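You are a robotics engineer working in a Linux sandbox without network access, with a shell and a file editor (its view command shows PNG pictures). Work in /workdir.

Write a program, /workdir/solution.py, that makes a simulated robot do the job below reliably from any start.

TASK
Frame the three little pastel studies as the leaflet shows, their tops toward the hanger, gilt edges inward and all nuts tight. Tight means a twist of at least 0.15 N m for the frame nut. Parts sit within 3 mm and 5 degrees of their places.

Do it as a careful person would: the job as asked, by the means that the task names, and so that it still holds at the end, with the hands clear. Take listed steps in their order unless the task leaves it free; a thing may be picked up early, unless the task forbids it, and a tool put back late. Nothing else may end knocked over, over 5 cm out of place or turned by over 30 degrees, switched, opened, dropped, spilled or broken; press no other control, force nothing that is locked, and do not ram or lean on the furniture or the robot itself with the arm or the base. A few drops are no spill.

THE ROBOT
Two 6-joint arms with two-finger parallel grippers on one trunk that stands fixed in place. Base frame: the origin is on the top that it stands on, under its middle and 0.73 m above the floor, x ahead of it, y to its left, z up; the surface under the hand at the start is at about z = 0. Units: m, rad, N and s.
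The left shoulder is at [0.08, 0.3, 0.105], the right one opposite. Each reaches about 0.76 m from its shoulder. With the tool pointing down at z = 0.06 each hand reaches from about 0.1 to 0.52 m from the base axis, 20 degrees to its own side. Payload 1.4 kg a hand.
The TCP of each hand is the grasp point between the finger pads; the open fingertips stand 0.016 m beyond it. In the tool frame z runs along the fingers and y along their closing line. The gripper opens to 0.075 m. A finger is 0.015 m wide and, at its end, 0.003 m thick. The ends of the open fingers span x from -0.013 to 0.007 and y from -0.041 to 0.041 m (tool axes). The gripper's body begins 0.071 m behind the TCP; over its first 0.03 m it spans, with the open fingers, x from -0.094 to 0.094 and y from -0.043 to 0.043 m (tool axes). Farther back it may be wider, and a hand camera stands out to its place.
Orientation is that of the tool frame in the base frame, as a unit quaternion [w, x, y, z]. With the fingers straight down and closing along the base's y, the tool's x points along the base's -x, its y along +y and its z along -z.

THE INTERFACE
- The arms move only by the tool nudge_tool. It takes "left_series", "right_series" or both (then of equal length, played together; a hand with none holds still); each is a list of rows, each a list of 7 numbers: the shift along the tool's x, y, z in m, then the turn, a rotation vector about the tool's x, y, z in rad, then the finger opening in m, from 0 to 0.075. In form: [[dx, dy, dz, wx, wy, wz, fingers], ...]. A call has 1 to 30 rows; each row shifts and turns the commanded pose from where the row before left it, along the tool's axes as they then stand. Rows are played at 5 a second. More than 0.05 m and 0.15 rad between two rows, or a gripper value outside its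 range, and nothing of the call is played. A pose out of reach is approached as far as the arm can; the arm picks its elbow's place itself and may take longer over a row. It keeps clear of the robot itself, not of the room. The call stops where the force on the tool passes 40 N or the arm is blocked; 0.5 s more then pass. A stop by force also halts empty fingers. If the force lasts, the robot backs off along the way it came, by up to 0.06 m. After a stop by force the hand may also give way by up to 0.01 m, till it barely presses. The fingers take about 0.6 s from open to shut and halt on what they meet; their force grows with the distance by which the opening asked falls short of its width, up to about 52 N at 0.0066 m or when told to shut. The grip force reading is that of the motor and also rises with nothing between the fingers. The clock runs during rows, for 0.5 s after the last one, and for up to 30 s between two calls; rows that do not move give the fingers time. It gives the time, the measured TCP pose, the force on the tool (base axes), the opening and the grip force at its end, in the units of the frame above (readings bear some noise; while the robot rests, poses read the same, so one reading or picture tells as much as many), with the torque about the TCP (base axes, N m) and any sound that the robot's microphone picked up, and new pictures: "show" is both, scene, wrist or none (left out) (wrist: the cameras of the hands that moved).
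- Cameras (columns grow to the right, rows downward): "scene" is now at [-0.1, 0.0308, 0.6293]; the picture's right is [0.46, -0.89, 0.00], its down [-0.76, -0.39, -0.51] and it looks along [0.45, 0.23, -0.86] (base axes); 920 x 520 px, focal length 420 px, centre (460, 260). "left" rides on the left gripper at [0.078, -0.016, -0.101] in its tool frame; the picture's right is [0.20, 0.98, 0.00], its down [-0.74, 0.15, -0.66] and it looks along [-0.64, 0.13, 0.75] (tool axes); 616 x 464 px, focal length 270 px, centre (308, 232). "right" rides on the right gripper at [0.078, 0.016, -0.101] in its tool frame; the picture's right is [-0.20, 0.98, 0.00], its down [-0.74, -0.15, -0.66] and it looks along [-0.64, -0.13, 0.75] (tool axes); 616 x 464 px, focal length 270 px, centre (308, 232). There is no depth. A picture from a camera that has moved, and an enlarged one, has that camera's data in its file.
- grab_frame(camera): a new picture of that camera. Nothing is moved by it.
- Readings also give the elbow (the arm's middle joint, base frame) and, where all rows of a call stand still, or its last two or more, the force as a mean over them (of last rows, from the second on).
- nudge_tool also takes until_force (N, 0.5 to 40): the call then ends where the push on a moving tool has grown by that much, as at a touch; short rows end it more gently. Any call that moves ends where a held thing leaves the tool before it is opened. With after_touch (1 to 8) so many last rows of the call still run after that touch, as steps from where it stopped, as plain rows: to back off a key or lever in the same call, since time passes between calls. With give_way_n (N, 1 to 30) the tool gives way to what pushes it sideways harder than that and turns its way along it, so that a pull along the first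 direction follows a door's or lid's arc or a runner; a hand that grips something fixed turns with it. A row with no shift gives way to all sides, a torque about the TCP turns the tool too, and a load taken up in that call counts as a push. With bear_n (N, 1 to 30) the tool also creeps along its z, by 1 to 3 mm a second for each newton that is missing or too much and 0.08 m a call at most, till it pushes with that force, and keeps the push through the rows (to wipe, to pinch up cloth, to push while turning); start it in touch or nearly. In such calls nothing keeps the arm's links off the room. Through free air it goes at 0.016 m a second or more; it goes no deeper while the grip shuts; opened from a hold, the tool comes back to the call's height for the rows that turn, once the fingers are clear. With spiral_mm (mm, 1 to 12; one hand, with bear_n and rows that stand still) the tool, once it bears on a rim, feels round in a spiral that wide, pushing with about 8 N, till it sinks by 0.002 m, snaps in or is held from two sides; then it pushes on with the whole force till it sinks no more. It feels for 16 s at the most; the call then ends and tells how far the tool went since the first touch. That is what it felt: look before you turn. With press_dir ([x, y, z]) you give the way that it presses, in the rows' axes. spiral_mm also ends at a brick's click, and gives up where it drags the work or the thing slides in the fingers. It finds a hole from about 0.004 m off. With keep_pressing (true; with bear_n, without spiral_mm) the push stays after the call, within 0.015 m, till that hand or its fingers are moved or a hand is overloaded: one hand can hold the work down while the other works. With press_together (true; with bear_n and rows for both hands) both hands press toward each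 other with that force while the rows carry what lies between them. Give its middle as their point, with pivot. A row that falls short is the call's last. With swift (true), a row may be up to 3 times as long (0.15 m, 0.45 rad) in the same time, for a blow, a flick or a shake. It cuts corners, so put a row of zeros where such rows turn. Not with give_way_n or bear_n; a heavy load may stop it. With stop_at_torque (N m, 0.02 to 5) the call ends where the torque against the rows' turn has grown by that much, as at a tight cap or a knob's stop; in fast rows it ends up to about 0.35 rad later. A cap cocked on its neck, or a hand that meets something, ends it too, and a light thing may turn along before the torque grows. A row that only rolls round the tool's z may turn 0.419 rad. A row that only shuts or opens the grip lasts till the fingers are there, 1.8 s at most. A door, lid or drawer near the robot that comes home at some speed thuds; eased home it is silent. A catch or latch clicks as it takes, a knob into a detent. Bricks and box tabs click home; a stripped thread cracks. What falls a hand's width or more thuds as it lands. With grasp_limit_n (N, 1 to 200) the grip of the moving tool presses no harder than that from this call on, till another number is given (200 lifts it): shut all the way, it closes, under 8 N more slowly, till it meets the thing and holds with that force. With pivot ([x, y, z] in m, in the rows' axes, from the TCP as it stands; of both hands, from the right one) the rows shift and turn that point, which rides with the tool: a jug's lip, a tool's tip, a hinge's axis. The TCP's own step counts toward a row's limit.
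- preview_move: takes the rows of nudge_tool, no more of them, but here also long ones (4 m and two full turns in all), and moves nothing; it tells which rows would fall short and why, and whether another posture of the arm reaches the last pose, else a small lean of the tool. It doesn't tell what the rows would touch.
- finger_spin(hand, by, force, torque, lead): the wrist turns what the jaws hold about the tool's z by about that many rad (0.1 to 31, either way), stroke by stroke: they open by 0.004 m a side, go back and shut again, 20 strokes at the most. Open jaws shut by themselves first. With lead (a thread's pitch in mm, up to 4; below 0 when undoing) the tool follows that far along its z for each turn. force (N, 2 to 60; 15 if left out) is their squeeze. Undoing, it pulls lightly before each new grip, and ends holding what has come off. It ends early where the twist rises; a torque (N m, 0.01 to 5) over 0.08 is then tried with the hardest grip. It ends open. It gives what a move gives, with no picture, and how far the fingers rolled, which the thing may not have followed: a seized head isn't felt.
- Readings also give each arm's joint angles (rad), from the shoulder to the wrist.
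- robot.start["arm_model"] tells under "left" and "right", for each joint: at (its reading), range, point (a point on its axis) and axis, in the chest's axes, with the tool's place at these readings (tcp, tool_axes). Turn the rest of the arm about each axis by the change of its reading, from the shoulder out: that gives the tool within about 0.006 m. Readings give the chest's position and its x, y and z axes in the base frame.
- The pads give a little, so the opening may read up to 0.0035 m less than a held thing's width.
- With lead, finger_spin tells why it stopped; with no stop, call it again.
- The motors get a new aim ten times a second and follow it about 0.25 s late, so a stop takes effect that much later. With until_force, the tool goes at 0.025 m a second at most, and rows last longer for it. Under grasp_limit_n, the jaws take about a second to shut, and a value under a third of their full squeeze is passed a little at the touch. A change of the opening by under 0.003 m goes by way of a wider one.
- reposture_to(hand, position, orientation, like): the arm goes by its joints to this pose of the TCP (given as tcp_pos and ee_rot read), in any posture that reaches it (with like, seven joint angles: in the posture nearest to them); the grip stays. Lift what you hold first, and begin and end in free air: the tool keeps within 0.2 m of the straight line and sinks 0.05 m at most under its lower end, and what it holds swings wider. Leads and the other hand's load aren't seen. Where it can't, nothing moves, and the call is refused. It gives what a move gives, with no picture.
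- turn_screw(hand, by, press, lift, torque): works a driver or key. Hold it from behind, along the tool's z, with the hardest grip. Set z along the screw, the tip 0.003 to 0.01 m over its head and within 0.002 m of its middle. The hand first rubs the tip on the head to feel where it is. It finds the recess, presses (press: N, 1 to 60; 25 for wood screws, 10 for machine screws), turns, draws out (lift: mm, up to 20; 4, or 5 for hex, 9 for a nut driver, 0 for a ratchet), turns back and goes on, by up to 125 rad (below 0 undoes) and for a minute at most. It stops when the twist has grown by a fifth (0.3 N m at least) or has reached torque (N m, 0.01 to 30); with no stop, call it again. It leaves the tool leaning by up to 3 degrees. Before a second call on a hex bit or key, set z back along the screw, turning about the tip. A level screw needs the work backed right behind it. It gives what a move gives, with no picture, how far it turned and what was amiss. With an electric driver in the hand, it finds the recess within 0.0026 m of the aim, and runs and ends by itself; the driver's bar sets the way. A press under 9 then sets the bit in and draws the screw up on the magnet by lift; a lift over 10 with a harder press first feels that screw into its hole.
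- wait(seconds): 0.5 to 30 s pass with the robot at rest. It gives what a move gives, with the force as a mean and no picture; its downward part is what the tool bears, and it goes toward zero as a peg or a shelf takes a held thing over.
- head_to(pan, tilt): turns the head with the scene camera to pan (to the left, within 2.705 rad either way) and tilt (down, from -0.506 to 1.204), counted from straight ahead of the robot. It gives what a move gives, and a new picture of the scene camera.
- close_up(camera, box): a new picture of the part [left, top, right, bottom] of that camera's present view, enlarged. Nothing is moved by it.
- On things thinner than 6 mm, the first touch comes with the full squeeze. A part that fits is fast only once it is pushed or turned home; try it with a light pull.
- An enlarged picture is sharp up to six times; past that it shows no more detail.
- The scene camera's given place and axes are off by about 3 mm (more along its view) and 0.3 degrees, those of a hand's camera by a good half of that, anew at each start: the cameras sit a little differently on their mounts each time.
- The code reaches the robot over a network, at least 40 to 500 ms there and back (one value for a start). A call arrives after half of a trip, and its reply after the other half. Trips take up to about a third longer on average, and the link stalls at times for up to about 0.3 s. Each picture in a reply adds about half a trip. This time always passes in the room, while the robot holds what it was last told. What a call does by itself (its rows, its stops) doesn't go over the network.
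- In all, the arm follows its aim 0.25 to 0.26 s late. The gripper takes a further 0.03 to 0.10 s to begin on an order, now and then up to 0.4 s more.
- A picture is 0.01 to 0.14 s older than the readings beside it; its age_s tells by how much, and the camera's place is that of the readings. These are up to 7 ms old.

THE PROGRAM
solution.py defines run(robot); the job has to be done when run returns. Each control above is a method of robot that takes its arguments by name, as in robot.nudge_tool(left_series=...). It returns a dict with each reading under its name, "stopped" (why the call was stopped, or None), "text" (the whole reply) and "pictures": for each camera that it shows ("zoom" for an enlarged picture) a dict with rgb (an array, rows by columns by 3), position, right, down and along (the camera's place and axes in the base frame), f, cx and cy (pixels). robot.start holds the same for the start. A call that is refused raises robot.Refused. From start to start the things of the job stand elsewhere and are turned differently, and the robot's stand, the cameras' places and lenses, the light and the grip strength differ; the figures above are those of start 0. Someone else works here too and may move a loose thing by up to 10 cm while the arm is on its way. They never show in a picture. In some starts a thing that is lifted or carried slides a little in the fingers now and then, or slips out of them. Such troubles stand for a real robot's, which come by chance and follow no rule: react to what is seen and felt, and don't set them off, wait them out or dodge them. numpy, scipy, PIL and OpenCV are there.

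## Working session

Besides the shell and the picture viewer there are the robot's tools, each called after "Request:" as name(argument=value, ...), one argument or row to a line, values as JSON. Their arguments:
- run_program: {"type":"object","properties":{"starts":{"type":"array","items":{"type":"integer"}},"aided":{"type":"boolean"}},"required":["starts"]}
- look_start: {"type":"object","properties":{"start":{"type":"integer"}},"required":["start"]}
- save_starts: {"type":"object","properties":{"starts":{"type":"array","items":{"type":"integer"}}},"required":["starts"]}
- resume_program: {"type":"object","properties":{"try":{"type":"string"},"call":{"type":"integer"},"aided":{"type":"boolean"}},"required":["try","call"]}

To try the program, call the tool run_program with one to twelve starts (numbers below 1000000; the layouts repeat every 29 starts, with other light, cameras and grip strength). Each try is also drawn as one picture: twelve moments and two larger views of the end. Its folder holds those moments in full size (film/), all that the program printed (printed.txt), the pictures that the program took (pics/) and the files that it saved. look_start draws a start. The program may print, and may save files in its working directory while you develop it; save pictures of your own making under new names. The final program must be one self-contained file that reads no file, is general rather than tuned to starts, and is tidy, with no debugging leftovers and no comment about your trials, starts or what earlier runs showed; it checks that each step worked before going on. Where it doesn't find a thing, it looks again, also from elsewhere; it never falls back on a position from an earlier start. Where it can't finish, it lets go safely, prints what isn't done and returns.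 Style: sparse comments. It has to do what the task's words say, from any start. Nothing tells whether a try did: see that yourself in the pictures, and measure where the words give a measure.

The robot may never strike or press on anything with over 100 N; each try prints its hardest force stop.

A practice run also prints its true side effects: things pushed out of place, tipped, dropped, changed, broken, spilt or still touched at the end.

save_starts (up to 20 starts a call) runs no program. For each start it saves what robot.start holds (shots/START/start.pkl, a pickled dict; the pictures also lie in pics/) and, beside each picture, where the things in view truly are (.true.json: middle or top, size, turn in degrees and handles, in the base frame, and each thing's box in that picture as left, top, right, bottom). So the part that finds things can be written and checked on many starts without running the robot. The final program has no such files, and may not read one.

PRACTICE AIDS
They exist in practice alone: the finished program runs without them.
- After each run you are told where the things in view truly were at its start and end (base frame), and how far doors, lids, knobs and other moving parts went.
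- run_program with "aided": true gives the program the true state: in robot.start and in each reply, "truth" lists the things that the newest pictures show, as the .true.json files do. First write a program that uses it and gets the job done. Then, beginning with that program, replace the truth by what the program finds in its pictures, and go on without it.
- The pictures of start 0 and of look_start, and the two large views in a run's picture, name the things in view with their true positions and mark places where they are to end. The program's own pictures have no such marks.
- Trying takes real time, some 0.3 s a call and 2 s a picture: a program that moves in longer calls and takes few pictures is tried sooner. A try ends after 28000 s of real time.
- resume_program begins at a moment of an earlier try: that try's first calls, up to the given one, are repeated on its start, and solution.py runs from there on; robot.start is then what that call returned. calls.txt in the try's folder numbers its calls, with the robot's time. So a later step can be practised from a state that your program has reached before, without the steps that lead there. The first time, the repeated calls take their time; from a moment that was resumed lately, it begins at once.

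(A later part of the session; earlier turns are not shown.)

```bash
cd /workdir; cat src/c_fit.py src/d_arm.py src/e_room.py
```

```text
# ---------------------------------------------------------------- fitting shapes to pictures

class Body:
    """A thing's pose, kept relative to the parent that it rides on, if any."""

    def __init__(self, shape, pose, name=''):
        self.shape, self.local, self.parent = shape, pose, None
        self.name = name or (shape.name if shape else '')
        self.support, self.seen = 0.0, 0.0

    @property
    def pose(self):
        return self.local if self.parent is None else self.parent.pose @ self.local

    @pose.setter
    def pose(self, M):
        self.local = M if self.parent is None else inv(self.parent.pose) @ M

    def attach(self, parent):
        pose = self.pose
        self.parent = parent
        self.pose = pose

    def rides(self, other):
        return self is other or self.parent is not None and self.parent.rides(other)


class View:
    """A picture whose camera rides on the body mount, at offset."""

    def __init__(self, picture, mount, offset=np.eye(4), blockers=()):
        self.rgb = picture['rgb']
        self.soft = cv2.GaussianBlur(self.rgb.astype(np.float32), (0, 0), 0.9)
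        self.f, self.centre = picture['f'], np.array([picture['cx'], picture['cy']]) - 0.5
        self.mount, self.offset, self.blockers = mount, offset, list(blockers)

    @property
    def pose(self):
        return self.mount.pose @ self.offset

    def project(self, X):
        d = carry(inv(self.pose), X)
        return self.centre + self.f * d[..., :2] / np.maximum(d[..., 2:], 1e-3)

    def inside(self, X, border=2):
        uv = self.project(X)
        return ((uv > border) & (uv < np.array(self.rgb.shape[1::-1]) - 1 - border)).all(-1)

    def colours(self, uv):
        uv = np.asarray(uv, np.float32)
        grid = uv.reshape(uv.shape[0], -1, 2)
        return cv2.remap(self.soft, grid[..., 0], grid[..., 1], cv2.INTER_LINEAR,
                         borderMode=cv2.BORDER_REPLICATE).reshape(uv.shape[:-1] + (3,))

    def clear(self, X, bodies):
        """Which of the points X are in the picture and hidden by nothing."""
        free, eye = self.inside(X), self.pose[:3, 3]
        lumps = [(b.pose, b.shape.solids, -0.3 * MM) for b in bodies if b.shape is not GLAZING]
        lumps += [(carrier.pose, solids, slack) for carrier, solids, slack in self.blockers]
        for pose, solids, slack in lumps:
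            back = inv(pose)
            local, origin = carry(back, X), carry(back, eye)
            for solid in solids:
                if free.any():
                    free[free] = ~solid.hides(origin, local[free], slack)
        return free


def camera_pose(picture):
    return frame(square(np.c_[picture['right'], picture['down'], picture['along']]), picture['position'])


def edge_evidence(view, body, bodies, reach):
    """For each visible edge sample, the strongest image edges across it within reach (m)."""
    s, R, C = body.shape, body.pose[:3, :3], view.pose
    X = carry(body.pose, s.p)
    sight = unit(C[:3, 3] - X) @ R
    bulge = unit(np.cross(s.along, sight)) * s.flank[:, None]
    X, inward = X + bulge @ R.T, s.inward - unit(bulge)
    a, b = (s.n1 * sight).sum(1), (s.n2 * sight).sum(1)
    keep = np.flatnonzero((a * b < 0) | ~s.n1.any(1))
    keep = keep[view.clear(X[keep], bodies)] if len(keep) else keep
    if len(keep) < 3:
        return None
    X = X[keep]
    uv = view.project(X)
    step = view.project(X + s.along[keep] @ R.T * 0.1 * MM) - uv
    along = unit(step)
    across = np.c_[-along[:, 1], along[:, 0]]
    d = carry(inv(C), X)
    scale = view.f / d[:, 2]
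    slope = (np.c_[across, -(across * d[:, :2]).sum(1) / d[:, 2]] * scale[:, None]) @ C[:3, :3].T
    sense = np.sign((slope * (inward[keep] @ R.T)).sum(1))
    length = norm(step) / (0.1 * MM) * s.span[keep]
    half = int(np.clip(reach * np.percentile(scale, 70), 4, 70))
    sideways = np.linspace(-0.4, 0.4, 5)[None, :] * np.clip(length, 1, 10)[:, None]
    grid = (uv[:, None, None] + np.arange(-half - 2, half + 3)[None, :, None, None] * across[:, None, None]
            + sideways[:, None, :, None] * along[:, None, None])
    profile = view.colours(grid).mean(2)
    change = (profile[:, 2:] - profile[:, :-2]) / 2
    colour = s.colour[keep]
    signed = (change * colour[:, None]).sum(2) * sense[:, None]
    g = np.where(colour.any(1)[:, None], signed, norm(change) / np.sqrt(3))
    left, mid, right = g[:, :-2], g[:, 1:-1], g[:, 2:]
    peak = np.where((mid > left) & (mid >= right) & (mid > 0.8), mid, 0)
    best = np.argsort(-peak, axis=1)[:, :6]
    pick = lambda v: np.take_along_axis(v, best, 1)
    fine = 0.5 * pick(left - right) / np.minimum(pick(left - 2 * mid + right), -1e-6)
    height = pick(peak)
    strength = height / (height + 3.0) * np.sqrt(height / np.maximum(height[:, :1], 1e-6)).clip(0.45, 1)
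    swell = sense * np.where(colour.sum(1) < -0.5, -1, 1) * np.hypot(0.3, 0.08 * MM * scale)
    return dict(view=view, body=body, X=X, slope=slope, scale=scale, swell=swell,
                at=best - half + np.clip(fine, -0.5, 0.5), strength=strength,
                weight=s.weight[keep] * np.minimum(1, length / 6))


class Problem:
    """Edge evidence, linear in the motions of the free bodies and in how much each outline looks swollen."""

    def __init__(self, views, fitted, bodies, free, reach):
        self.found = [e for v in views for b in fitted for e in [edge_evidence(v, b, bodies, reach)] if e]
        rows = []
        for n, e in enumerate(self.found):
            J = np.zeros((len(e['X']), 6 * len(free) + len(self.found)))
            J[:, 6 * len(free) + n] = e['swell']
            for k, b in enumerate(free):
                sign = e['body'].rides(b) - e['view'].mount.rides(b)
                if sign:
                    J[:, 6 * k:6 * k + 6] = sign * np.c_[e['slope'], np.cross(e['X'] - b.pose[:3, 3], e['slope'])]
            rows.append(J)
        if rows:
            self.J = np.vstack(rows)
            for key in ('at', 'strength', 'weight', 'scale'):
                setattr(self, key, np.concatenate([e[key] for e in self.found]))
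            self.noise = np.hypot(0.5, 0.15 * MM * self.scale)

    def match(self, d, blur):
        """Per sample: how well an image edge agrees after the motion d, and where that edge is."""
        width = np.hypot(2 * self.noise, blur * self.scale)
        fit = self.strength * np.exp(-0.5 * ((self.at - (self.J @ d)[:, None]) / width[:, None]) ** 2)
        k = fit.argmax(1)
        rows = np.arange(len(k))
        return fit[rows, k], self.at[rows, k], width

    def settle(self, d, mean, stiffness, blurs):
        swells = len(self.found)
        d, mean, stiffness = np.pad(d, (0, swells)), np.pad(mean, (0, swells)), block_diag(stiffness, np.eye(swells))
        for blur in blurs:
            fit, at, width = self.match(d, blur)
            w = fit * self.weight / width ** 2
            information = (self.J * w[:, None]).T @ self.J + stiffness
            d = np.linalg.solve(information, self.J.T @ (w * at) + stiffness @ mean)
        score = self.match(d, blurs[-1])[0] @ self.weight - 0.5 * (d - mean) @ stiffness @ (d - mean)
        return score, d, information

    def candidates(self, mean, spread, blur, tries, rng):
        """The best of many motions drawn from the prior."""
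        some = rng.permutation(len(self.J))[:500]
        offsets = np.arange(-90, 91)
        width = np.hypot(2 * self.noise, blur * self.scale)[some, None, None]
        table = (self.strength[some, :, None] * np.exp(-0.5 * ((self.at[some, :, None] - offsets) / width) ** 2)).max(1)
        table *= self.weight[some, None]
        draws = mean + (rng.standard_normal((tries, len(mean))) * rng.uniform(0.3, 1.3, (tries, 1))) @ spread.T
        for shrink in (0.3, 0.12, 0):
            shift = np.clip(np.rint(draws @ self.J[some, :len(mean)].T).astype(int) + 90, 0, 180)
            best = draws[np.argsort(-table[np.arange(len(some)), shift].sum(1))[:24]]
            noise = rng.standard_normal((24 * 40, len(mean))) @ spread.T * shrink
            draws = np.vstack([best, np.repeat(best, 40, 0) + noise])
        return list(best[::2])


def fit(views, fitted, bodies, priors, reach, tries=0):
    """Moves the bodies in priors {body: covariance}, parents first, till the fitted ones match the views.

    Sets each fitted body's support (share of its visible edges found) and seen (their amount),
    and returns the covariance of the poses."""
    free = list(priors)
    expected = [b.local for b in free]
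    spread = np.linalg.cholesky(block_diag(*priors.values()))
    stiffness = np.linalg.inv(spread @ spread.T)
    rng = np.random.default_rng(0)
    for b in fitted:
        b.support = b.seen = 0.0
    stages = [(reach, tries), (max(reach / 3, 2.5 * MM), 0), (2 * MM, 0)]
    for span, count in stages[0 if tries or reach > 3 * MM else 1:]:
        problem = Problem(views, fitted, bodies, free, span)
        if not problem.found:
            return spread @ spread.T
        mean = np.concatenate([gap(b.pose, b.pose @ inv(b.local) @ M) for b, M in zip(free, expected)])
        blur = min(span / 5, 2.5 * MM)
        starts = [0 * mean] + (problem.candidates(mean, spread, blur, count, rng) if count else [])
        blurs = np.r_[blur, blur, blur, blur / 2, blur / 2, blur / 4, blur / 4, 0, 0] if span > 2 * MM else np.zeros(5)
        _, d, information = max((problem.settle(d, mean, stiffness, blurs) for d in starts), key=lambda r: r[0])
        for k, b in enumerate(free):
            b.pose = moved(b.pose, d[6 * k:6 * k + 6])
    agree = np.minimum(problem.match(d, 0.2 * MM)[0] / 0.45, 1)
    for e, a in zip(problem.found, np.split(agree, np.cumsum([len(e['X']) for e in problem.found]))):
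        e['body'].support += a @ e['weight']
        e['body'].seen += e['weight'].sum()
    for b in fitted:
        b.support /= max(b.seen, 1e-6)
    return np.linalg.inv(information)[:len(spread), :len(spread)]


def lying(shift, yaw, lift=0.01 * MM, lean=0.005 * DEG):
    return np.diag([shift, shift, lift, lean, lean, yaw]) ** 2


def loose(shift, angle):
    return np.diag([shift] * 3 + [angle] * 3) ** 2


def in_axes(M, cov):
    """A covariance given in the axes of M, in base axes."""
    R = block_diag(M[:3, :3], M[:3, :3])
    return R @ cov @ R.T
# ---------------------------------------------------------------- the arm's geometry

JOINTS = [0, 1, 3, 4, 5, 6]


def spin(axis, a):
    """Rotations by the angles a about a coordinate axis."""
    a = np.asarray(a, float)
    i, j = (axis + 1) % 3, (axis + 2) % 3
    R = np.zeros(a.shape + (3, 3))
    R[..., axis, axis] = 1
    R[..., i, i] = R[..., j, j] = np.cos(a)
    R[..., j, i], R[..., i, j] = np.sin(a), -np.sin(a)
    return R


class Chain:
    """Closed-form kinematics, for one pose or for arrays of them."""

    def __init__(self, start):
        model = start['arm_model']['left']
        at, points = np.array(model['at'])[JOINTS], np.array(model['point'])[JOINTS]
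        self.low, self.high = np.array(model['range'])[JOINTS].T
        self.foot = np.r_[points[0, :2], points[1, 2]] + start['chest position']
        self.hip = norm(points[1, :2] - points[0, :2])
        self.upper, self.fore = norm(points[2] - points[1]), norm(points[3] - points[2])
        self.bend = np.arccos((points[3, 2] - points[2, 2]) / self.fore) - at[1] - at[2]
        link = spin(2, -at[0]) @ spin(1, at[1:4].sum()) @ UP
        self.wrist = (points[4] - points[3]) @ link
        self.hand = np.array(model['tool_axes']) @ (model['tcp'] - points[3] - self.wrist * link) * [1, 0, 1]

    def points(self, q):
        """Shoulder, elbow, wrist bend and wrist centre."""
        q = np.asarray(q, float)
        out = spin(2, -q[..., 0])[..., 0]
        slopes = (np.pi / 2 + 0 * q[..., 1], q[..., 1], q[..., 1] + q[..., 2] + self.bend, q[..., 1:4].sum(-1))
        links = [length * (np.sin(a)[..., None] * out + np.cos(a)[..., None] * UP)
                 for length, a in zip((self.hip, self.upper, self.fore, self.wrist), slopes)]
        return self.foot + np.cumsum(links, 0)

    def pose(self, q):
        q = np.asarray(q, float)
        M = np.zeros(q.shape[:-1] + (4, 4))
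        R = spin(2, -q[..., 0]) @ spin(1, q[..., 1:4].sum(-1)) @ spin(0, np.pi / 2 - q[..., 4]) @ spin(2, -q[..., 5])
        M[..., :3, :3], M[..., :3, 3], M[..., 3, 3] = R, self.points(q)[3] + R @ self.hand, 1
        return M

    def joints(self, M):
        """The angles for M, and by how much the arm could still stretch (below zero: out of reach)."""
        R = M[..., :3, :3]
        centre = M[..., :3, 3] - R @ self.hand - self.foot
        swing = np.arctan2(centre[..., 1], centre[..., 0])
        R = spin(2, -swing) @ R
        slope = np.arctan2(-R[..., 0, 2], -R[..., 2, 2]) + np.pi
        r = norm(centre[..., :2]) - self.hip - self.wrist * np.sin(slope)
        z = centre[..., 2] - self.wrist * np.cos(slope)
        far = np.hypot(r, z)
        elbow = np.arccos(np.clip((far ** 2 - self.upper ** 2 - self.fore ** 2) / (2 * self.upper * self.fore), -1, 1))
        lift = np.arctan2(r, z) - np.arctan2(self.fore * np.sin(elbow), self.upper + self.fore * np.cos(elbow))
        elbow = elbow - self.bend
        q = np.stack([-swing, lift, elbow, slope - lift - elbow, np.pi / 2 + np.arcsin(np.clip(R[..., 1, 2], -1, 1)),
                      -np.arctan2(R[..., 1, 0], R[..., 1, 1])], -1)
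        return q, self.upper + self.fore - far

    def stretch(self, q):
        elbow = np.maximum(q[..., 2] + self.bend, 0)
        return self.upper + self.fore - np.sqrt(self.upper ** 2 + self.fore ** 2 + 2 * self.upper * self.fore * np.cos(elbow))

    def within(self, q):
        """The nearest angles that keep off the stops and leave the elbow bent."""
        q = np.clip(q, self.low + 1 * DEG, self.high - 1 * DEG)
        q[2] = max(q[2], 10 * DEG - self.bend)
        return q

    def room(self, q):
        """The angle that is left to the nearest stop."""
        return np.minimum(q - self.low, self.high - q).min(-1)
# ---------------------------------------------------------------- clearances

def skin(solids, step):
    """Points spread over the faces of the solids."""
    points = []
    for solid in solids:
        for a, b, c in solid.corners[ConvexHull(solid.corners).simplices]:
            n = int(max(norm(b - a), norm(c - a), norm(c - b)) / step * 1.5) + 1
            points += [a + ((b - a) * i + (c - a) * j) / n for i in range(n + 1) for j in range(n + 1 - i)]
    points = np.vstack([s.corners for s in solids] + [points])
    corners = sum(len(s.corners) for s in solids)
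    first = np.unique(np.rint(points / step), axis=0, return_index=True)[1]
    return points[np.union1d(first, np.arange(corners))]


@functools.lru_cache(None)
def hand_skin(opening_mm):
    """The finger ends, and the rest of the hand."""
    wedges = skin(fingers(opening_mm * MM)[:2], 5 * MM)
    near = wedges[:, 2] > -15 * MM
    return wedges[near], np.vstack([wedges[~near][::2], skin(fingers(opening_mm * MM)[2:] + [PALM, LENS, STRUT, WRIST], 12 * MM)])


@functools.lru_cache(None)
def part_skin(shape):
    return skin(shape.solids, 8 * MM)


def spread_over(poses, X):
    """The points X as carried by each of the poses."""
    return X @ np.swapaxes(poses[..., :3, :3], -1, -2) + poses[..., None, :3, 3]


class Relief:
    """The height of everything on the table, widened by a small and by a large margin."""
    CELL, CORNER, SIZE = 2 * MM, np.array([-0.15, -0.35]), (620, 520)

    def __init__(self, bodies, foot):
        top = np.full(self.SIZE, MAT, np.float32)
        for b in bodies:
            for solid in b.shape.solids:
                self.stamp(top, b.pose, solid)
        self.stamp(top, flat(*foot[:2], 0), post(0, 0, 42, (0, 100), 12))
        disc = lambda n: cv2.getStructuringElement(cv2.MORPH_ELLIPSE, (n, n))
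        self.fine, self.wide = cv2.dilate(top, disc(3)), cv2.dilate(top, disc(9))

    def stamp(self, top, pose, solid):
        corners = carry(pose, solid.corners)
        cells = np.rint((corners[:, :2] - self.CORNER) / self.CELL).astype(np.int32)
        low, high = np.maximum(cells.min(0), 0), np.minimum(cells.max(0) + 1, self.SIZE)
        if (high <= low).any():
            return
        mask = np.zeros(high - low, np.uint8)
        cv2.fillConvexPoly(mask, cv2.convexHull(np.ascontiguousarray((cells - low)[:, ::-1], np.int32)), 1)
        x, y = np.meshgrid(*(np.arange(low[k], high[k]) * self.CELL + self.CORNER[k] for k in (0, 1)), indexing='ij')
        height = np.full(mask.shape, corners[:, 2].max())
        for n, d in zip(solid.planes[:, :3] @ pose[:3, :3].T, solid.planes[:, 3]):
            if n[2] > 0.3:
                height = np.minimum(height, (n @ pose[:3, 3] - d - n[0] * x - n[1] * y) / n[2])
        area = top[low[0]:high[0], low[1]:high[1]]
        np.maximum(area, height * mask, out=area, casting='unsafe')

    def above(self, X, wide=True):
        """How far the lowest of the points X (last but one axis) is over the relief."""
        cells = np.clip(((X[..., :2] - self.CORNER) / self.CELL + 0.5).astype(int), 0, np.array(self.SIZE) - 1)
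        return (X[..., 2] - (self.wide if wide else self.fine)[cells[..., 0], cells[..., 1]]).min(-1)

    def hand(self, poses, opening):
        """The clearances of the finger ends and of the rest of the hand."""
        tips, rest = hand_skin(int(round(opening / MM)))
        return self.above(spread_over(poses, tips), False), self.above(spread_over(poses, rest))
```

```bash
cd /workdir; cat src/f_find.py src/g_hand.py src/h_bench.py
```

```text
# ---------------------------------------------------------------- finding parts anywhere on the table

# Mean colours of each study in five bands from its top down, in percent of the back's white.
PAINTINGS = {'hill': [[64, 74, 96], [73, 77, 92], [59, 62, 65], [77, 79, 56], [80, 80, 56]],
             'birch': [[100, 84, 54], [101, 84, 52], [80, 72, 56], [69, 62, 56], [80, 57, 42]],
             'pear': [[50, 43, 54], [50, 44, 54], [63, 61, 50], [89, 90, 78], [95, 94, 100]]}
BANDS = np.array([[[x, y, 15] for x in (-18, -6, 6, 18)] for y in (-34, -17, 0, 17, 34)]) * MM
TABLE = (0.06, 0.9), (-0.18, 0.44)


class Overhead:
    """The views as seen from straight above, level by level."""
    CELL, TURNS, PAD = 2 * MM, 16, 140

    def __init__(self, views, bodies):
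        self.views, self.levels, self.maps = views, {}, {}
        self.axes = [np.arange(a, b, self.CELL) for a, b in TABLE]
        self.grid = np.stack(np.meshgrid(*self.axes, indexing='ij'), -1)
        self.bodies = bodies

    def level(self, z):
        """Colours on the plane at height z, and where they are known."""
        if z not in self.levels:
            X = np.dstack([self.grid, np.full(self.grid.shape[:2], z)])
            rgb, known = np.zeros(X.shape, np.float32), np.zeros(X.shape[:2], bool)
            for view in sorted(self.views, key=lambda v: -v.f):
                new = view.inside(X) & ~known
                rgb[new] = np.mean([view.colours(view.project(X + [a, b, 0])) for a in both(0.5 * MM)
                                    for b in both(0.5 * MM)], 0)[new]
                known |= new
            coarse = X[::2, ::2].reshape(-1, 3)
            open_ = np.any([v.clear(coarse, self.bodies) for v in self.views], 0).reshape(X[::2, ::2].shape[:2])
            self.levels[z] = rgb, known & open_.repeat(2, 0).repeat(2, 1)[:len(X), :X.shape[1]]
        return self.levels[z]

    def edges(self, z, colour, k):
        """Per cell, 0 to 100: how clearly colour rises near it in the direction k."""
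        key = z, tuple(colour), k
        if key not in self.maps:
            rgb, known = self.level(z)
            tone, a = rgb @ colour.astype(np.float32), k * 2 * np.pi / self.TURNS
            gx, gy = np.gradient(tone)
            rise = np.maximum(gx * np.cos(a) + gy * np.sin(a) - 0.8 * np.abs(gy * np.cos(a) - gx * np.sin(a)), 0)
            near = cv2.dilate(np.where(known, 100 * rise / (rise + 6), 0).astype(np.uint8), np.ones((3, 3)))
            self.maps[key] = np.pad(np.where(known, near, 25), self.PAD)
        return self.maps[key]

    def window(self, padded, p):
        i, j = np.rint(p[:2] / self.CELL).astype(int) + self.PAD
        return padded[i:i + self.grid.shape[0], j:j + self.grid.shape[1]]

    def edge_score(self, shape, z, yaw):
        use = shape.colour.any(1) & (np.abs(shape.along[:, 2]) < 0.1) & (shape.n1[:, 2] + shape.n2[:, 2] >= 0)
        use &= (shape.p[:, 2] > 3.5 * MM) | (shape is GLAZING) | (shape is LEAFLET)
        index = np.flatnonzero(use)
        R, total = about_z(yaw), np.zeros(self.grid.shape[:2], np.float32)
        index = index[::len(index) // 90 + 1]
        for i in index:
            inward = R @ shape.inward[i]
            k = int(round(np.arctan2(inward[1], inward[0]) / (2 * np.pi) * self.TURNS)) % self.TURNS
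            total += self.window(self.edges(round(z + shape.p[i, 2], 3), shape.colour[i], k), R @ shape.p[i])
        return total / len(index) / 100

    def paint_score(self, name, white, z, yaw):
        key = 'paint', z
        if key not in self.maps:
            rgb = cv2.GaussianBlur(self.level(round(z + STUDY.size[2], 3))[0], (0, 0), 2) * np.float32(100 / white)
            self.maps[key] = np.pad(rgb, ((self.PAD,) * 2, (self.PAD,) * 2, (0, 0)))
        misfit = 0
        for band, colour in zip(BANDS @ about_z(yaw).T, np.float32(PAINTINGS[name])):
            misfit = misfit + np.square(sum(self.window(self.maps[key], p) for p in band) / len(band) - colour)
        return 1 - np.sqrt(misfit.sum(2) / 15) / 30

    def peaks(self, score, z, step, turns, count):
        """The best poses by score(yaw), no two of them alike."""
        found = []
        for yaw in np.arange(0, turns, step):
            s = score(yaw)
            i, j = np.nonzero((s == cv2.dilate(s, np.ones((7, 7)))) & (s > 0.3))
            found += [(s[i[k], j[k]], *self.grid[i[k], j[k]], yaw) for k in np.argsort(-s[i, j])[:count]]
        kept = []
        for s, x, y, yaw in sorted(found, reverse=True):
            if len(kept) < count and all(np.hypot(x - a, y - b) > 10 * MM or abs(wrap(yaw - c)) > 25 * DEG for a, b, c in kept):
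                kept.append((x, y, yaw))
        return [flat(x, y, z, yaw) for x, y, yaw in kept]

    def guesses(self, body, z, white, count):
        shape = body.shape
        if shape is STUDY:
            return self.peaks(lambda yaw: self.paint_score(body.name, white, z, yaw), z, 10 * DEG, 2 * np.pi, count)
        turns = 0.01 if shape is NUT else np.pi if shape in (LONG_SPACER, SHORT_SPACER, GLAZING) else 2 * np.pi
        return self.peaks(lambda yaw: self.edge_score(shape, z, yaw), z, 8 * MM / shape.size[0], turns, count)


def colour_at(views, X, bodies):
    """The median colour of those points X that some view shows."""
    colours = [v.colours(v.project(X))[v.clear(X, bodies)] for v in views]
    colours = np.vstack(colours)
    return np.median(colours, 0) if len(colours) else None


def overlap(a, b):
    """The share of the smaller body's skin that lies inside the other."""
    a, b = sorted((a, b), key=lambda body: body.shape.size.prod())
    X = carry(inv(b.pose) @ a.pose, part_skin(a.shape))
    return np.any([solid.distance(X) < 1 * MM for solid in b.shape.solids], 0).mean()


def search(overhead, body, others, heights, white=None, count=8):
    """Poses of body that the views bear out, the most convincing first."""
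    found = []
    for z in heights:
        for pose in overhead.guesses(body, z, white, count):
            trial = Body(body.shape, pose, body.name)
            if any(overlap(trial, b) > 0.3 for b in others):
                continue
            reach = (14 if body.shape in (STUDY, LEAFLET) else 6) * MM
            fit(overhead.views, [trial], others + [trial], {trial: lying(reach / 2, reach / body.shape.size[0], 1.5 * MM)},
                reach, 300)
            if trial.support > 0.6 and trial.seen > 0.12 * body.shape.weight.sum():
                found.append(trial)
    return sorted(found, key=lambda b: -b.support * b.seen / (b.seen + 10))
# ---------------------------------------------------------------- knowing and moving the hand

class Trouble(Exception):
    pass


def gaps(A, B):
    """gap for arrays of poses that differ little."""
    R = B[..., :3, :3] @ np.swapaxes(A[..., :3, :3], -1, -2)
    skew = (R - np.swapaxes(R, -1, -2))[..., [2, 0, 1], [1, 2, 0]] / 2
    return np.concatenate([B[..., :3, 3] - A[..., :3, 3], skew], -1)


class Calibration:
    """Learns where the hand truly is from its camera: joint offsets, a shift, and the camera's seat."""
    SIGMA = np.r_[np.array([1, 1.5, 1.5, 3.5, 3, 3]) * DEG, [20 * MM] * 3, [1.5 * MM] * 3, [0.2 * DEG] * 3]
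    PLAY = np.array([0.3, 0.6, 1.3, 0.9, 0.5, 0.7]) * DEG

    def __init__(self, chain, q):
        self.chain, self.x = chain, np.zeros(15)
        self.looks, self.miss = [], np.zeros(6)
        self.learn(q, chain.pose(q), loose(2.5 * MM, 30 * DEG))

    def model(self, x, q):
        M = self.chain.pose(q + x[:6])
        M[..., :3, 3] += x[6:9]
        return M @ frame(turn(x[12:]), x[9:12])

    def slopes(self, q):
        M = self.model(self.x, q)
        return np.stack([gaps(M, self.model(self.x + step, q)) for step in np.eye(15) * 1e-5], -1) / 1e-5

    def learn(self, q, pose, cov):
        self.looks.append((q, pose, np.linalg.inv(cov + loose(0.6 * MM, 0.15 * DEG))))
        qs, poses, weights = (np.array(column) for column in zip(*self.looks))
        crowd = np.exp(-norm(qs[:, None] - qs) ** 2 / 0.01).sum(1)
        for _ in range(4):
            J, miss = self.slopes(qs), gaps(self.model(self.x, qs), poses)
            surprise = np.einsum('ni,nij,nj->n', miss, weights, miss)
            W = weights / (crowd * np.sqrt(1 + surprise / 12))[:, None, None]
            self.cov = np.linalg.inv(np.einsum('nia,nij,njb->ab', J, W, J, optimize=True) + np.diag(self.SIGMA ** -2))
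            self.x = self.x + self.cov @ (np.einsum('nia,nij,nj->a', J, W, miss, optimize=True) - self.x / self.SIGMA ** 2)
        self.miss = gap(self.model(self.x, q), pose)
        self.miss *= min(1, 6 * MM / norm(self.miss[:3]))

    def near_miss(self, q):
        """What the model missed at the last look, as far as it still holds at q."""
        return self.miss * np.exp(-norm(q - self.looks[-1][0]) ** 2 / 0.5)

    def pose(self, q):
        return moved(self.model(self.x, q), self.near_miss(q))

    def offsets(self, q):
        """By how much the true joint angles differ from those read."""
        return self.chain.joints(self.model(self.x, q))[0] - q

    def doubt(self, q):
        J = self.slopes(q)
        return 2 * J @ self.cov @ J.T + J[:, :6] * self.PLAY ** 2 @ J[:, :6].T + loose(1.2 * MM, 0.3 * DEG)

    def solve(self, M):
        M = M @ inv(frame(turn(self.x[12:]), self.x[9:12]))
        M[..., :3, 3] -= self.x[6:9]
        q, stretch = self.chain.joints(M)
        return q - self.x[:6], np.minimum(stretch, self.chain.stretch(q - self.x[:6]))

    def joints(self, M):
        return self.solve(moved(M, -self.near_miss(self.solve(M)[0])))[0]

    def ease(self, M):
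        """For poses M: 1 well within reach, 0 at its limit, below 0 beyond."""
        q, stretch = self.solve(M)
        room = np.minimum(self.chain.room(q), self.chain.room(q + self.x[:6]))
        return np.minimum(np.minimum((room - 2.5 * DEG) / (12 * DEG), (stretch - 4 * MM) / (25 * MM)), 1)


class Hand:
    """The left arm. Its poses are true ones; q are joint angles as the motors read them."""

    def __init__(self, robot):
        self.robot, self.chain = robot, Chain(robot.start)
        self.note(robot.start)
        self.rebase()
        self.body, self.opening = Body(None, self.command, 'hand'), 75 * MM
        self.calibration = Calibration(self.chain, self.q)
        self.lens = inv(self.body.pose) @ camera_pose(robot.start['pictures']['left'])

    @property
    def pose(self):
        return self.body.pose

    def note(self, reply):
        read = self.chain.pose(np.array(reply['left_joint angles'])[JOINTS])
        read[:3, 3] = reply['left_tcp_pos']
        self.q = self.chain.joints(read)[0]
        self.width, self.force = reply['left_grip_width'], np.array(reply['left_force'])
        self.torque = np.array(reply['left_ft_torque'])

    def update(self, reply):
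        self.note(reply)
        self.body.pose = self.calibration.pose(self.q)
        return reply

    def play(self, path, opening=None, step=35 * MM, still=0, **options):
        """Commands the joint angles of path one after the other; returns why it stopped, if it did."""
        if opening is not None:
            self.opening = float(np.clip(opening, 0, 75 * MM))
        aims = [self.aim]
        for q, step in zip(path, np.broadcast_to(step, len(path))):
            q = self.chain.within(q)
            line = np.linspace(aims[-1], q, 9)
            d = gaps(self.chain.pose(line[:-1]), self.chain.pose(line[1:]))
            count = int(8 * max(norm(d[:, :3]).max() / step, norm(d[:, 3:]).max() / min(0.125, 5 * step))) + 1
            # The joints' offsets follow a change of posture only slowly.
            count = max(count, min(int(np.abs(np.diff(self.calibration.offsets(line), axis=0)).max() * 8 / DEG), 25))
            aims += list(np.linspace(aims[-1], q, count + 1)[1:])
        aims += aims[-1:] * still
        for k in range(1, len(aims), 30):
            rows = []
            for self.aim in aims[k:k + 30]:
                M = inv(self.command) @ self.chain.pose(self.aim)
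                row = np.r_[M[:3, 3], turn_of(M[:3, :3]), self.opening].round(4)
                self.command = self.command @ frame(turn(row[3:6]), row[:3])
                rows.append(row.tolist())
            reply = self.update(self.robot.nudge_tool(left_series=rows, **options))
            if reply['stopped'] or 'out of reach' in reply['text']:
                self.rebase()
                return reply['stopped'] or 'out of reach'

    def rebase(self):
        self.aim, self.command, self.trim = self.q, self.chain.pose(self.q), np.zeros(6)

    def must(self, path, opening=None, **options):
        stop = self.play(path, opening, **options)
        if stop:
            raise Trouble(f'the arm stopped: {stop}')

    def go(self, poses, opening=None, **options):
        self.must([self.calibration.joints(M) + self.trim for M in poses], opening, **options)

    def grip(self, opening, **options):
        self.must([], opening, still=1, **options)

    def settle(self, goal, marks, tolerance, rise=0.0, calls=9):
        """Sinks by rise onto goal in short steps, trimming the aim till the points marks (in the hand) are there."""
        for k in range(calls):
            left = max(rise - (k + 1) * 2 * MM, 0)
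            q = self.calibration.joints(raised(goal, left))
            self.must([q + self.trim], step=10 * MM)
            self.trim = np.clip(self.trim + 0.6 * (q - self.q), -3 * DEG, 3 * DEG)
            miss = carry(self.pose, marks) - carry(goal, marks)
            if not left and norm(miss[:, :2]).max() < tolerance and np.abs(miss[:, 2]).max() < tolerance + 1 * MM:
                break
        return norm(miss[:, :2]).max()

    def lumps(self):
        """What of the arm may stand in a camera's way."""
        centres = self.chain.points(self.q + self.calibration.x[:6])
        ball = np.vstack([np.eye(3), -np.eye(3), unit(np.array(list(itertools.product(both(1), repeat=3)), float))])
        links = [Solid(np.vstack([a + ra * ball, b + rb * ball])) for a, b, ra, rb in
                 zip(centres, centres[1:], (0.05, 0.065, 0.05), (0.065, 0.05, 0.05))]
        return [(self.body, fingers(self.width) + [PALM, LENS, STRUT, WRIST], 6 * MM), (Body(None, np.eye(4)), links, 0.01)]
# ---------------------------------------------------------------- keeping track of the table

KIT = [(BACK, '')] + [(shape, '') for shape in (LONG_SPACER, LONG_MOULDING, SHORT_MOULDING, SHORT_SPACER) for _ in range(2)]
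KIT += [(STUDY, name) for name in PAINTINGS] + [(GLAZING, '')] + [(NUT, '')] * 4
HEAD_VIEWS = [(0.25, 0.85), (0.1, 0.75), (0.45, 0.95)]
WHITE_SPOTS = np.array([[x, y, BOARD] for x in (-108, -37, 37, 108) for y in range(-50, 51, 10)]) * MM


class Bench:
    """Where everything is, as the head's and the hand's camera tell."""

    def __init__(self, robot):
        self.robot, self.hand = robot, Hand(robot)
        self.parts = [Body(shape, None, name) for shape, name in KIT]
        self.back, self.leaflet, self.rest = self.parts[0], Body(LEAFLET, None), Body(REST, None)
        self.head = self.wide = self.white = self.held = self.area = None

    def known(self, without=()):
        return [b for b in self.parts + [self.leaflet, self.rest] if b.local is not None and b not in without]

    def relief(self, *without):
        return Relief([b for b in self.known() if not any(b.rides(w) for w in without if w)], self.hand.chain.foot)

    def turn_head(self, pan, tilt):
        picture = self.robot.head_to(pan=pan, tilt=tilt)['pictures']['scene']
        self.head = Body(None, camera_pose(picture), 'head')
        self.wide = View(picture, self.head)

    def zoom(self, X, margin=12 * MM):
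        """An enlarged picture of the points X by the head's camera."""
        uv = self.wide.project(np.vstack([X + margin * d for d in np.vstack([np.eye(3), -np.eye(3)])]))
        size = np.array(self.wide.rgb.shape[1::-1])
        half = size / 2 * np.clip((np.ptp(uv, axis=0) / size).max(), 1 / 6, 1)
        centre = np.clip((uv.min(0) + uv.max(0)) / 2, half, size - half)
        reply = self.robot.close_up(camera='scene', box=[int(v) for v in np.r_[centre - half, centre + half]])
        return View(reply['pictures']['zoom'], self.head, blockers=self.hand.lumps())

    def wrist_view(self, picture=None):
        picture = picture or self.robot.grab_frame(camera='left')['pictures']['left']
        hand = self.hand
        return View(picture, hand.body, hand.lens, [(hand.body, fingers(hand.width) + [PALM], 2 * MM)])

    def tiles(self):
        (near, far), sides = TABLE
        cuts = np.linspace(near + 0.04, far - 0.02, 4)
        return [self.zoom(np.array([[x, y * 0.85, 0.02] for x in ends for y in sides])) for ends in zip(cuts, cuts[1:])]

    def find(self, views, wanted):
        """Searches the whole table for the bodies wanted; returns those that it doesn't find."""
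        for b in wanted:
            b.parent = b.local = None
        overhead = Overhead(views, [b for b in [self.leaflet] if b.local is not None])
        for (shape, name), group in itertools.groupby(wanted, lambda b: (b.shape, b.name)):
            group = list(group)
            if shape is STUDY and self.white is None:
                continue
            height = MAT + REST.size[2] * (shape is GLAZING)
            for trial in search(overhead, group[0], self.known([self.rest]), [height], self.white, 6 + 2 * len(group)):
                if group and all(overlap(trial, b) < 0.3 for b in self.known([self.rest])):
                    group.pop(0).pose = trial.pose
            if shape is BACK and not group:
                self.white = colour_at(views, carry(self.back.pose, WHITE_SPOTS), [])
        return [b for b in wanted if b.local is None]

    def first_survey(self):
        start_q, start_view = self.hand.q, self.wrist_view(self.robot.start['pictures']['left'])
        self.hand.play([np.r_[-1.0, start_q[1:]]])
        for pan, tilt in HEAD_VIEWS:
            self.turn_head(pan, tilt)
            views = self.tiles()
            missing = self.find([self.wide], [self.leaflet]) + self.find(views, self.parts)
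            if not missing:
                break
        else:
            raise Trouble('not found: ' + ', '.join(b.name for b in missing))
        for b in self.parts:
            b.local[2, 3] = MAT + REST.size[2] * (b.shape is GLAZING)
        priors = {b: lying(6 * MM, 2 * DEG) for b in self.parts}
        fit(views, self.parts, self.known(), {self.head: loose(4 * MM, 0.35 * DEG), **priors}, 5 * MM)
        fit([self.wide], [self.leaflet], [self.leaflet], {self.leaflet: lying(6 * MM, 1 * DEG)}, 12 * MM, 200)
        self.rest.pose = raised(next(b for b in self.parts if b.shape is GLAZING).pose, -REST.size[2])
        corners = np.vstack([carry(b.pose, b.shape.corners) for b in self.parts])[:, :2]
        self.area = corners.min(0) - 10 * MM, corners.max(0) + 10 * MM
        q, self.hand.q = self.hand.q, start_q
        self.look(views=[start_view])
        self.hand.q = q
        self.hand.body.pose = self.hand.calibration.pose(q)

    def look(self, free=None, views=None):
        """Fits the hand, and the bodies in free {body: covariance}, to views; the first is by the hand's camera."""
        hand, free = self.hand, free or {}
        views = views or [self.wrist_view()]
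        parts = [b for b in self.known() if b in self.parts]
        still = [b for b in parts if not b.rides(hand.body)]
        doubt = hand.calibration.doubt(hand.q)
        hand.body.pose = hand.calibration.pose(hand.q)
        reach = min(3.5 * np.sqrt(doubt[:3, :3].trace() / 3 + doubt[3:, 3:].trace() * 0.003), 35 * MM)
        cov = fit(views[:1], still, self.known(), {hand.body: doubt}, reach, int(reach / MM) ** 2 * 6)
        if free:
            doubt = 25 * cov + loose(1 * MM, 0.3 * DEG)
            spread = max(np.sqrt(c[0, 0] + c[5, 5] * b.shape.size[0] ** 2 / 4) for b, c in free.items())
            reach = np.clip(2.5 * spread, 4 * MM, 30 * MM)
            cov = fit(views, parts, self.known(), {hand.body: doubt, **free}, reach, int(reach / MM) ** 2 * 10)
        seen = sum(b.seen for b in still)
        support = sum(b.support * b.seen for b in still) / max(seen, 1e-6)
        if support > 0.65 and seen > 25:
            hand.calibration.learn(hand.q, hand.pose, cov[:6, :6])
        hand.body.pose = hand.calibration.pose(hand.q)
        return support, cov

    def refit(self, body, doubt, views, reach):
        fit(views, [body], self.known(), {body: doubt}, reach, int(reach / MM) ** 2 * 10)

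    def study(self, body, doubt):
        """Fits body to pictures by both cameras."""
        return self.look({body: doubt}, [self.wrist_view(), self.zoom(carry(body.pose, body.shape.corners))])
```

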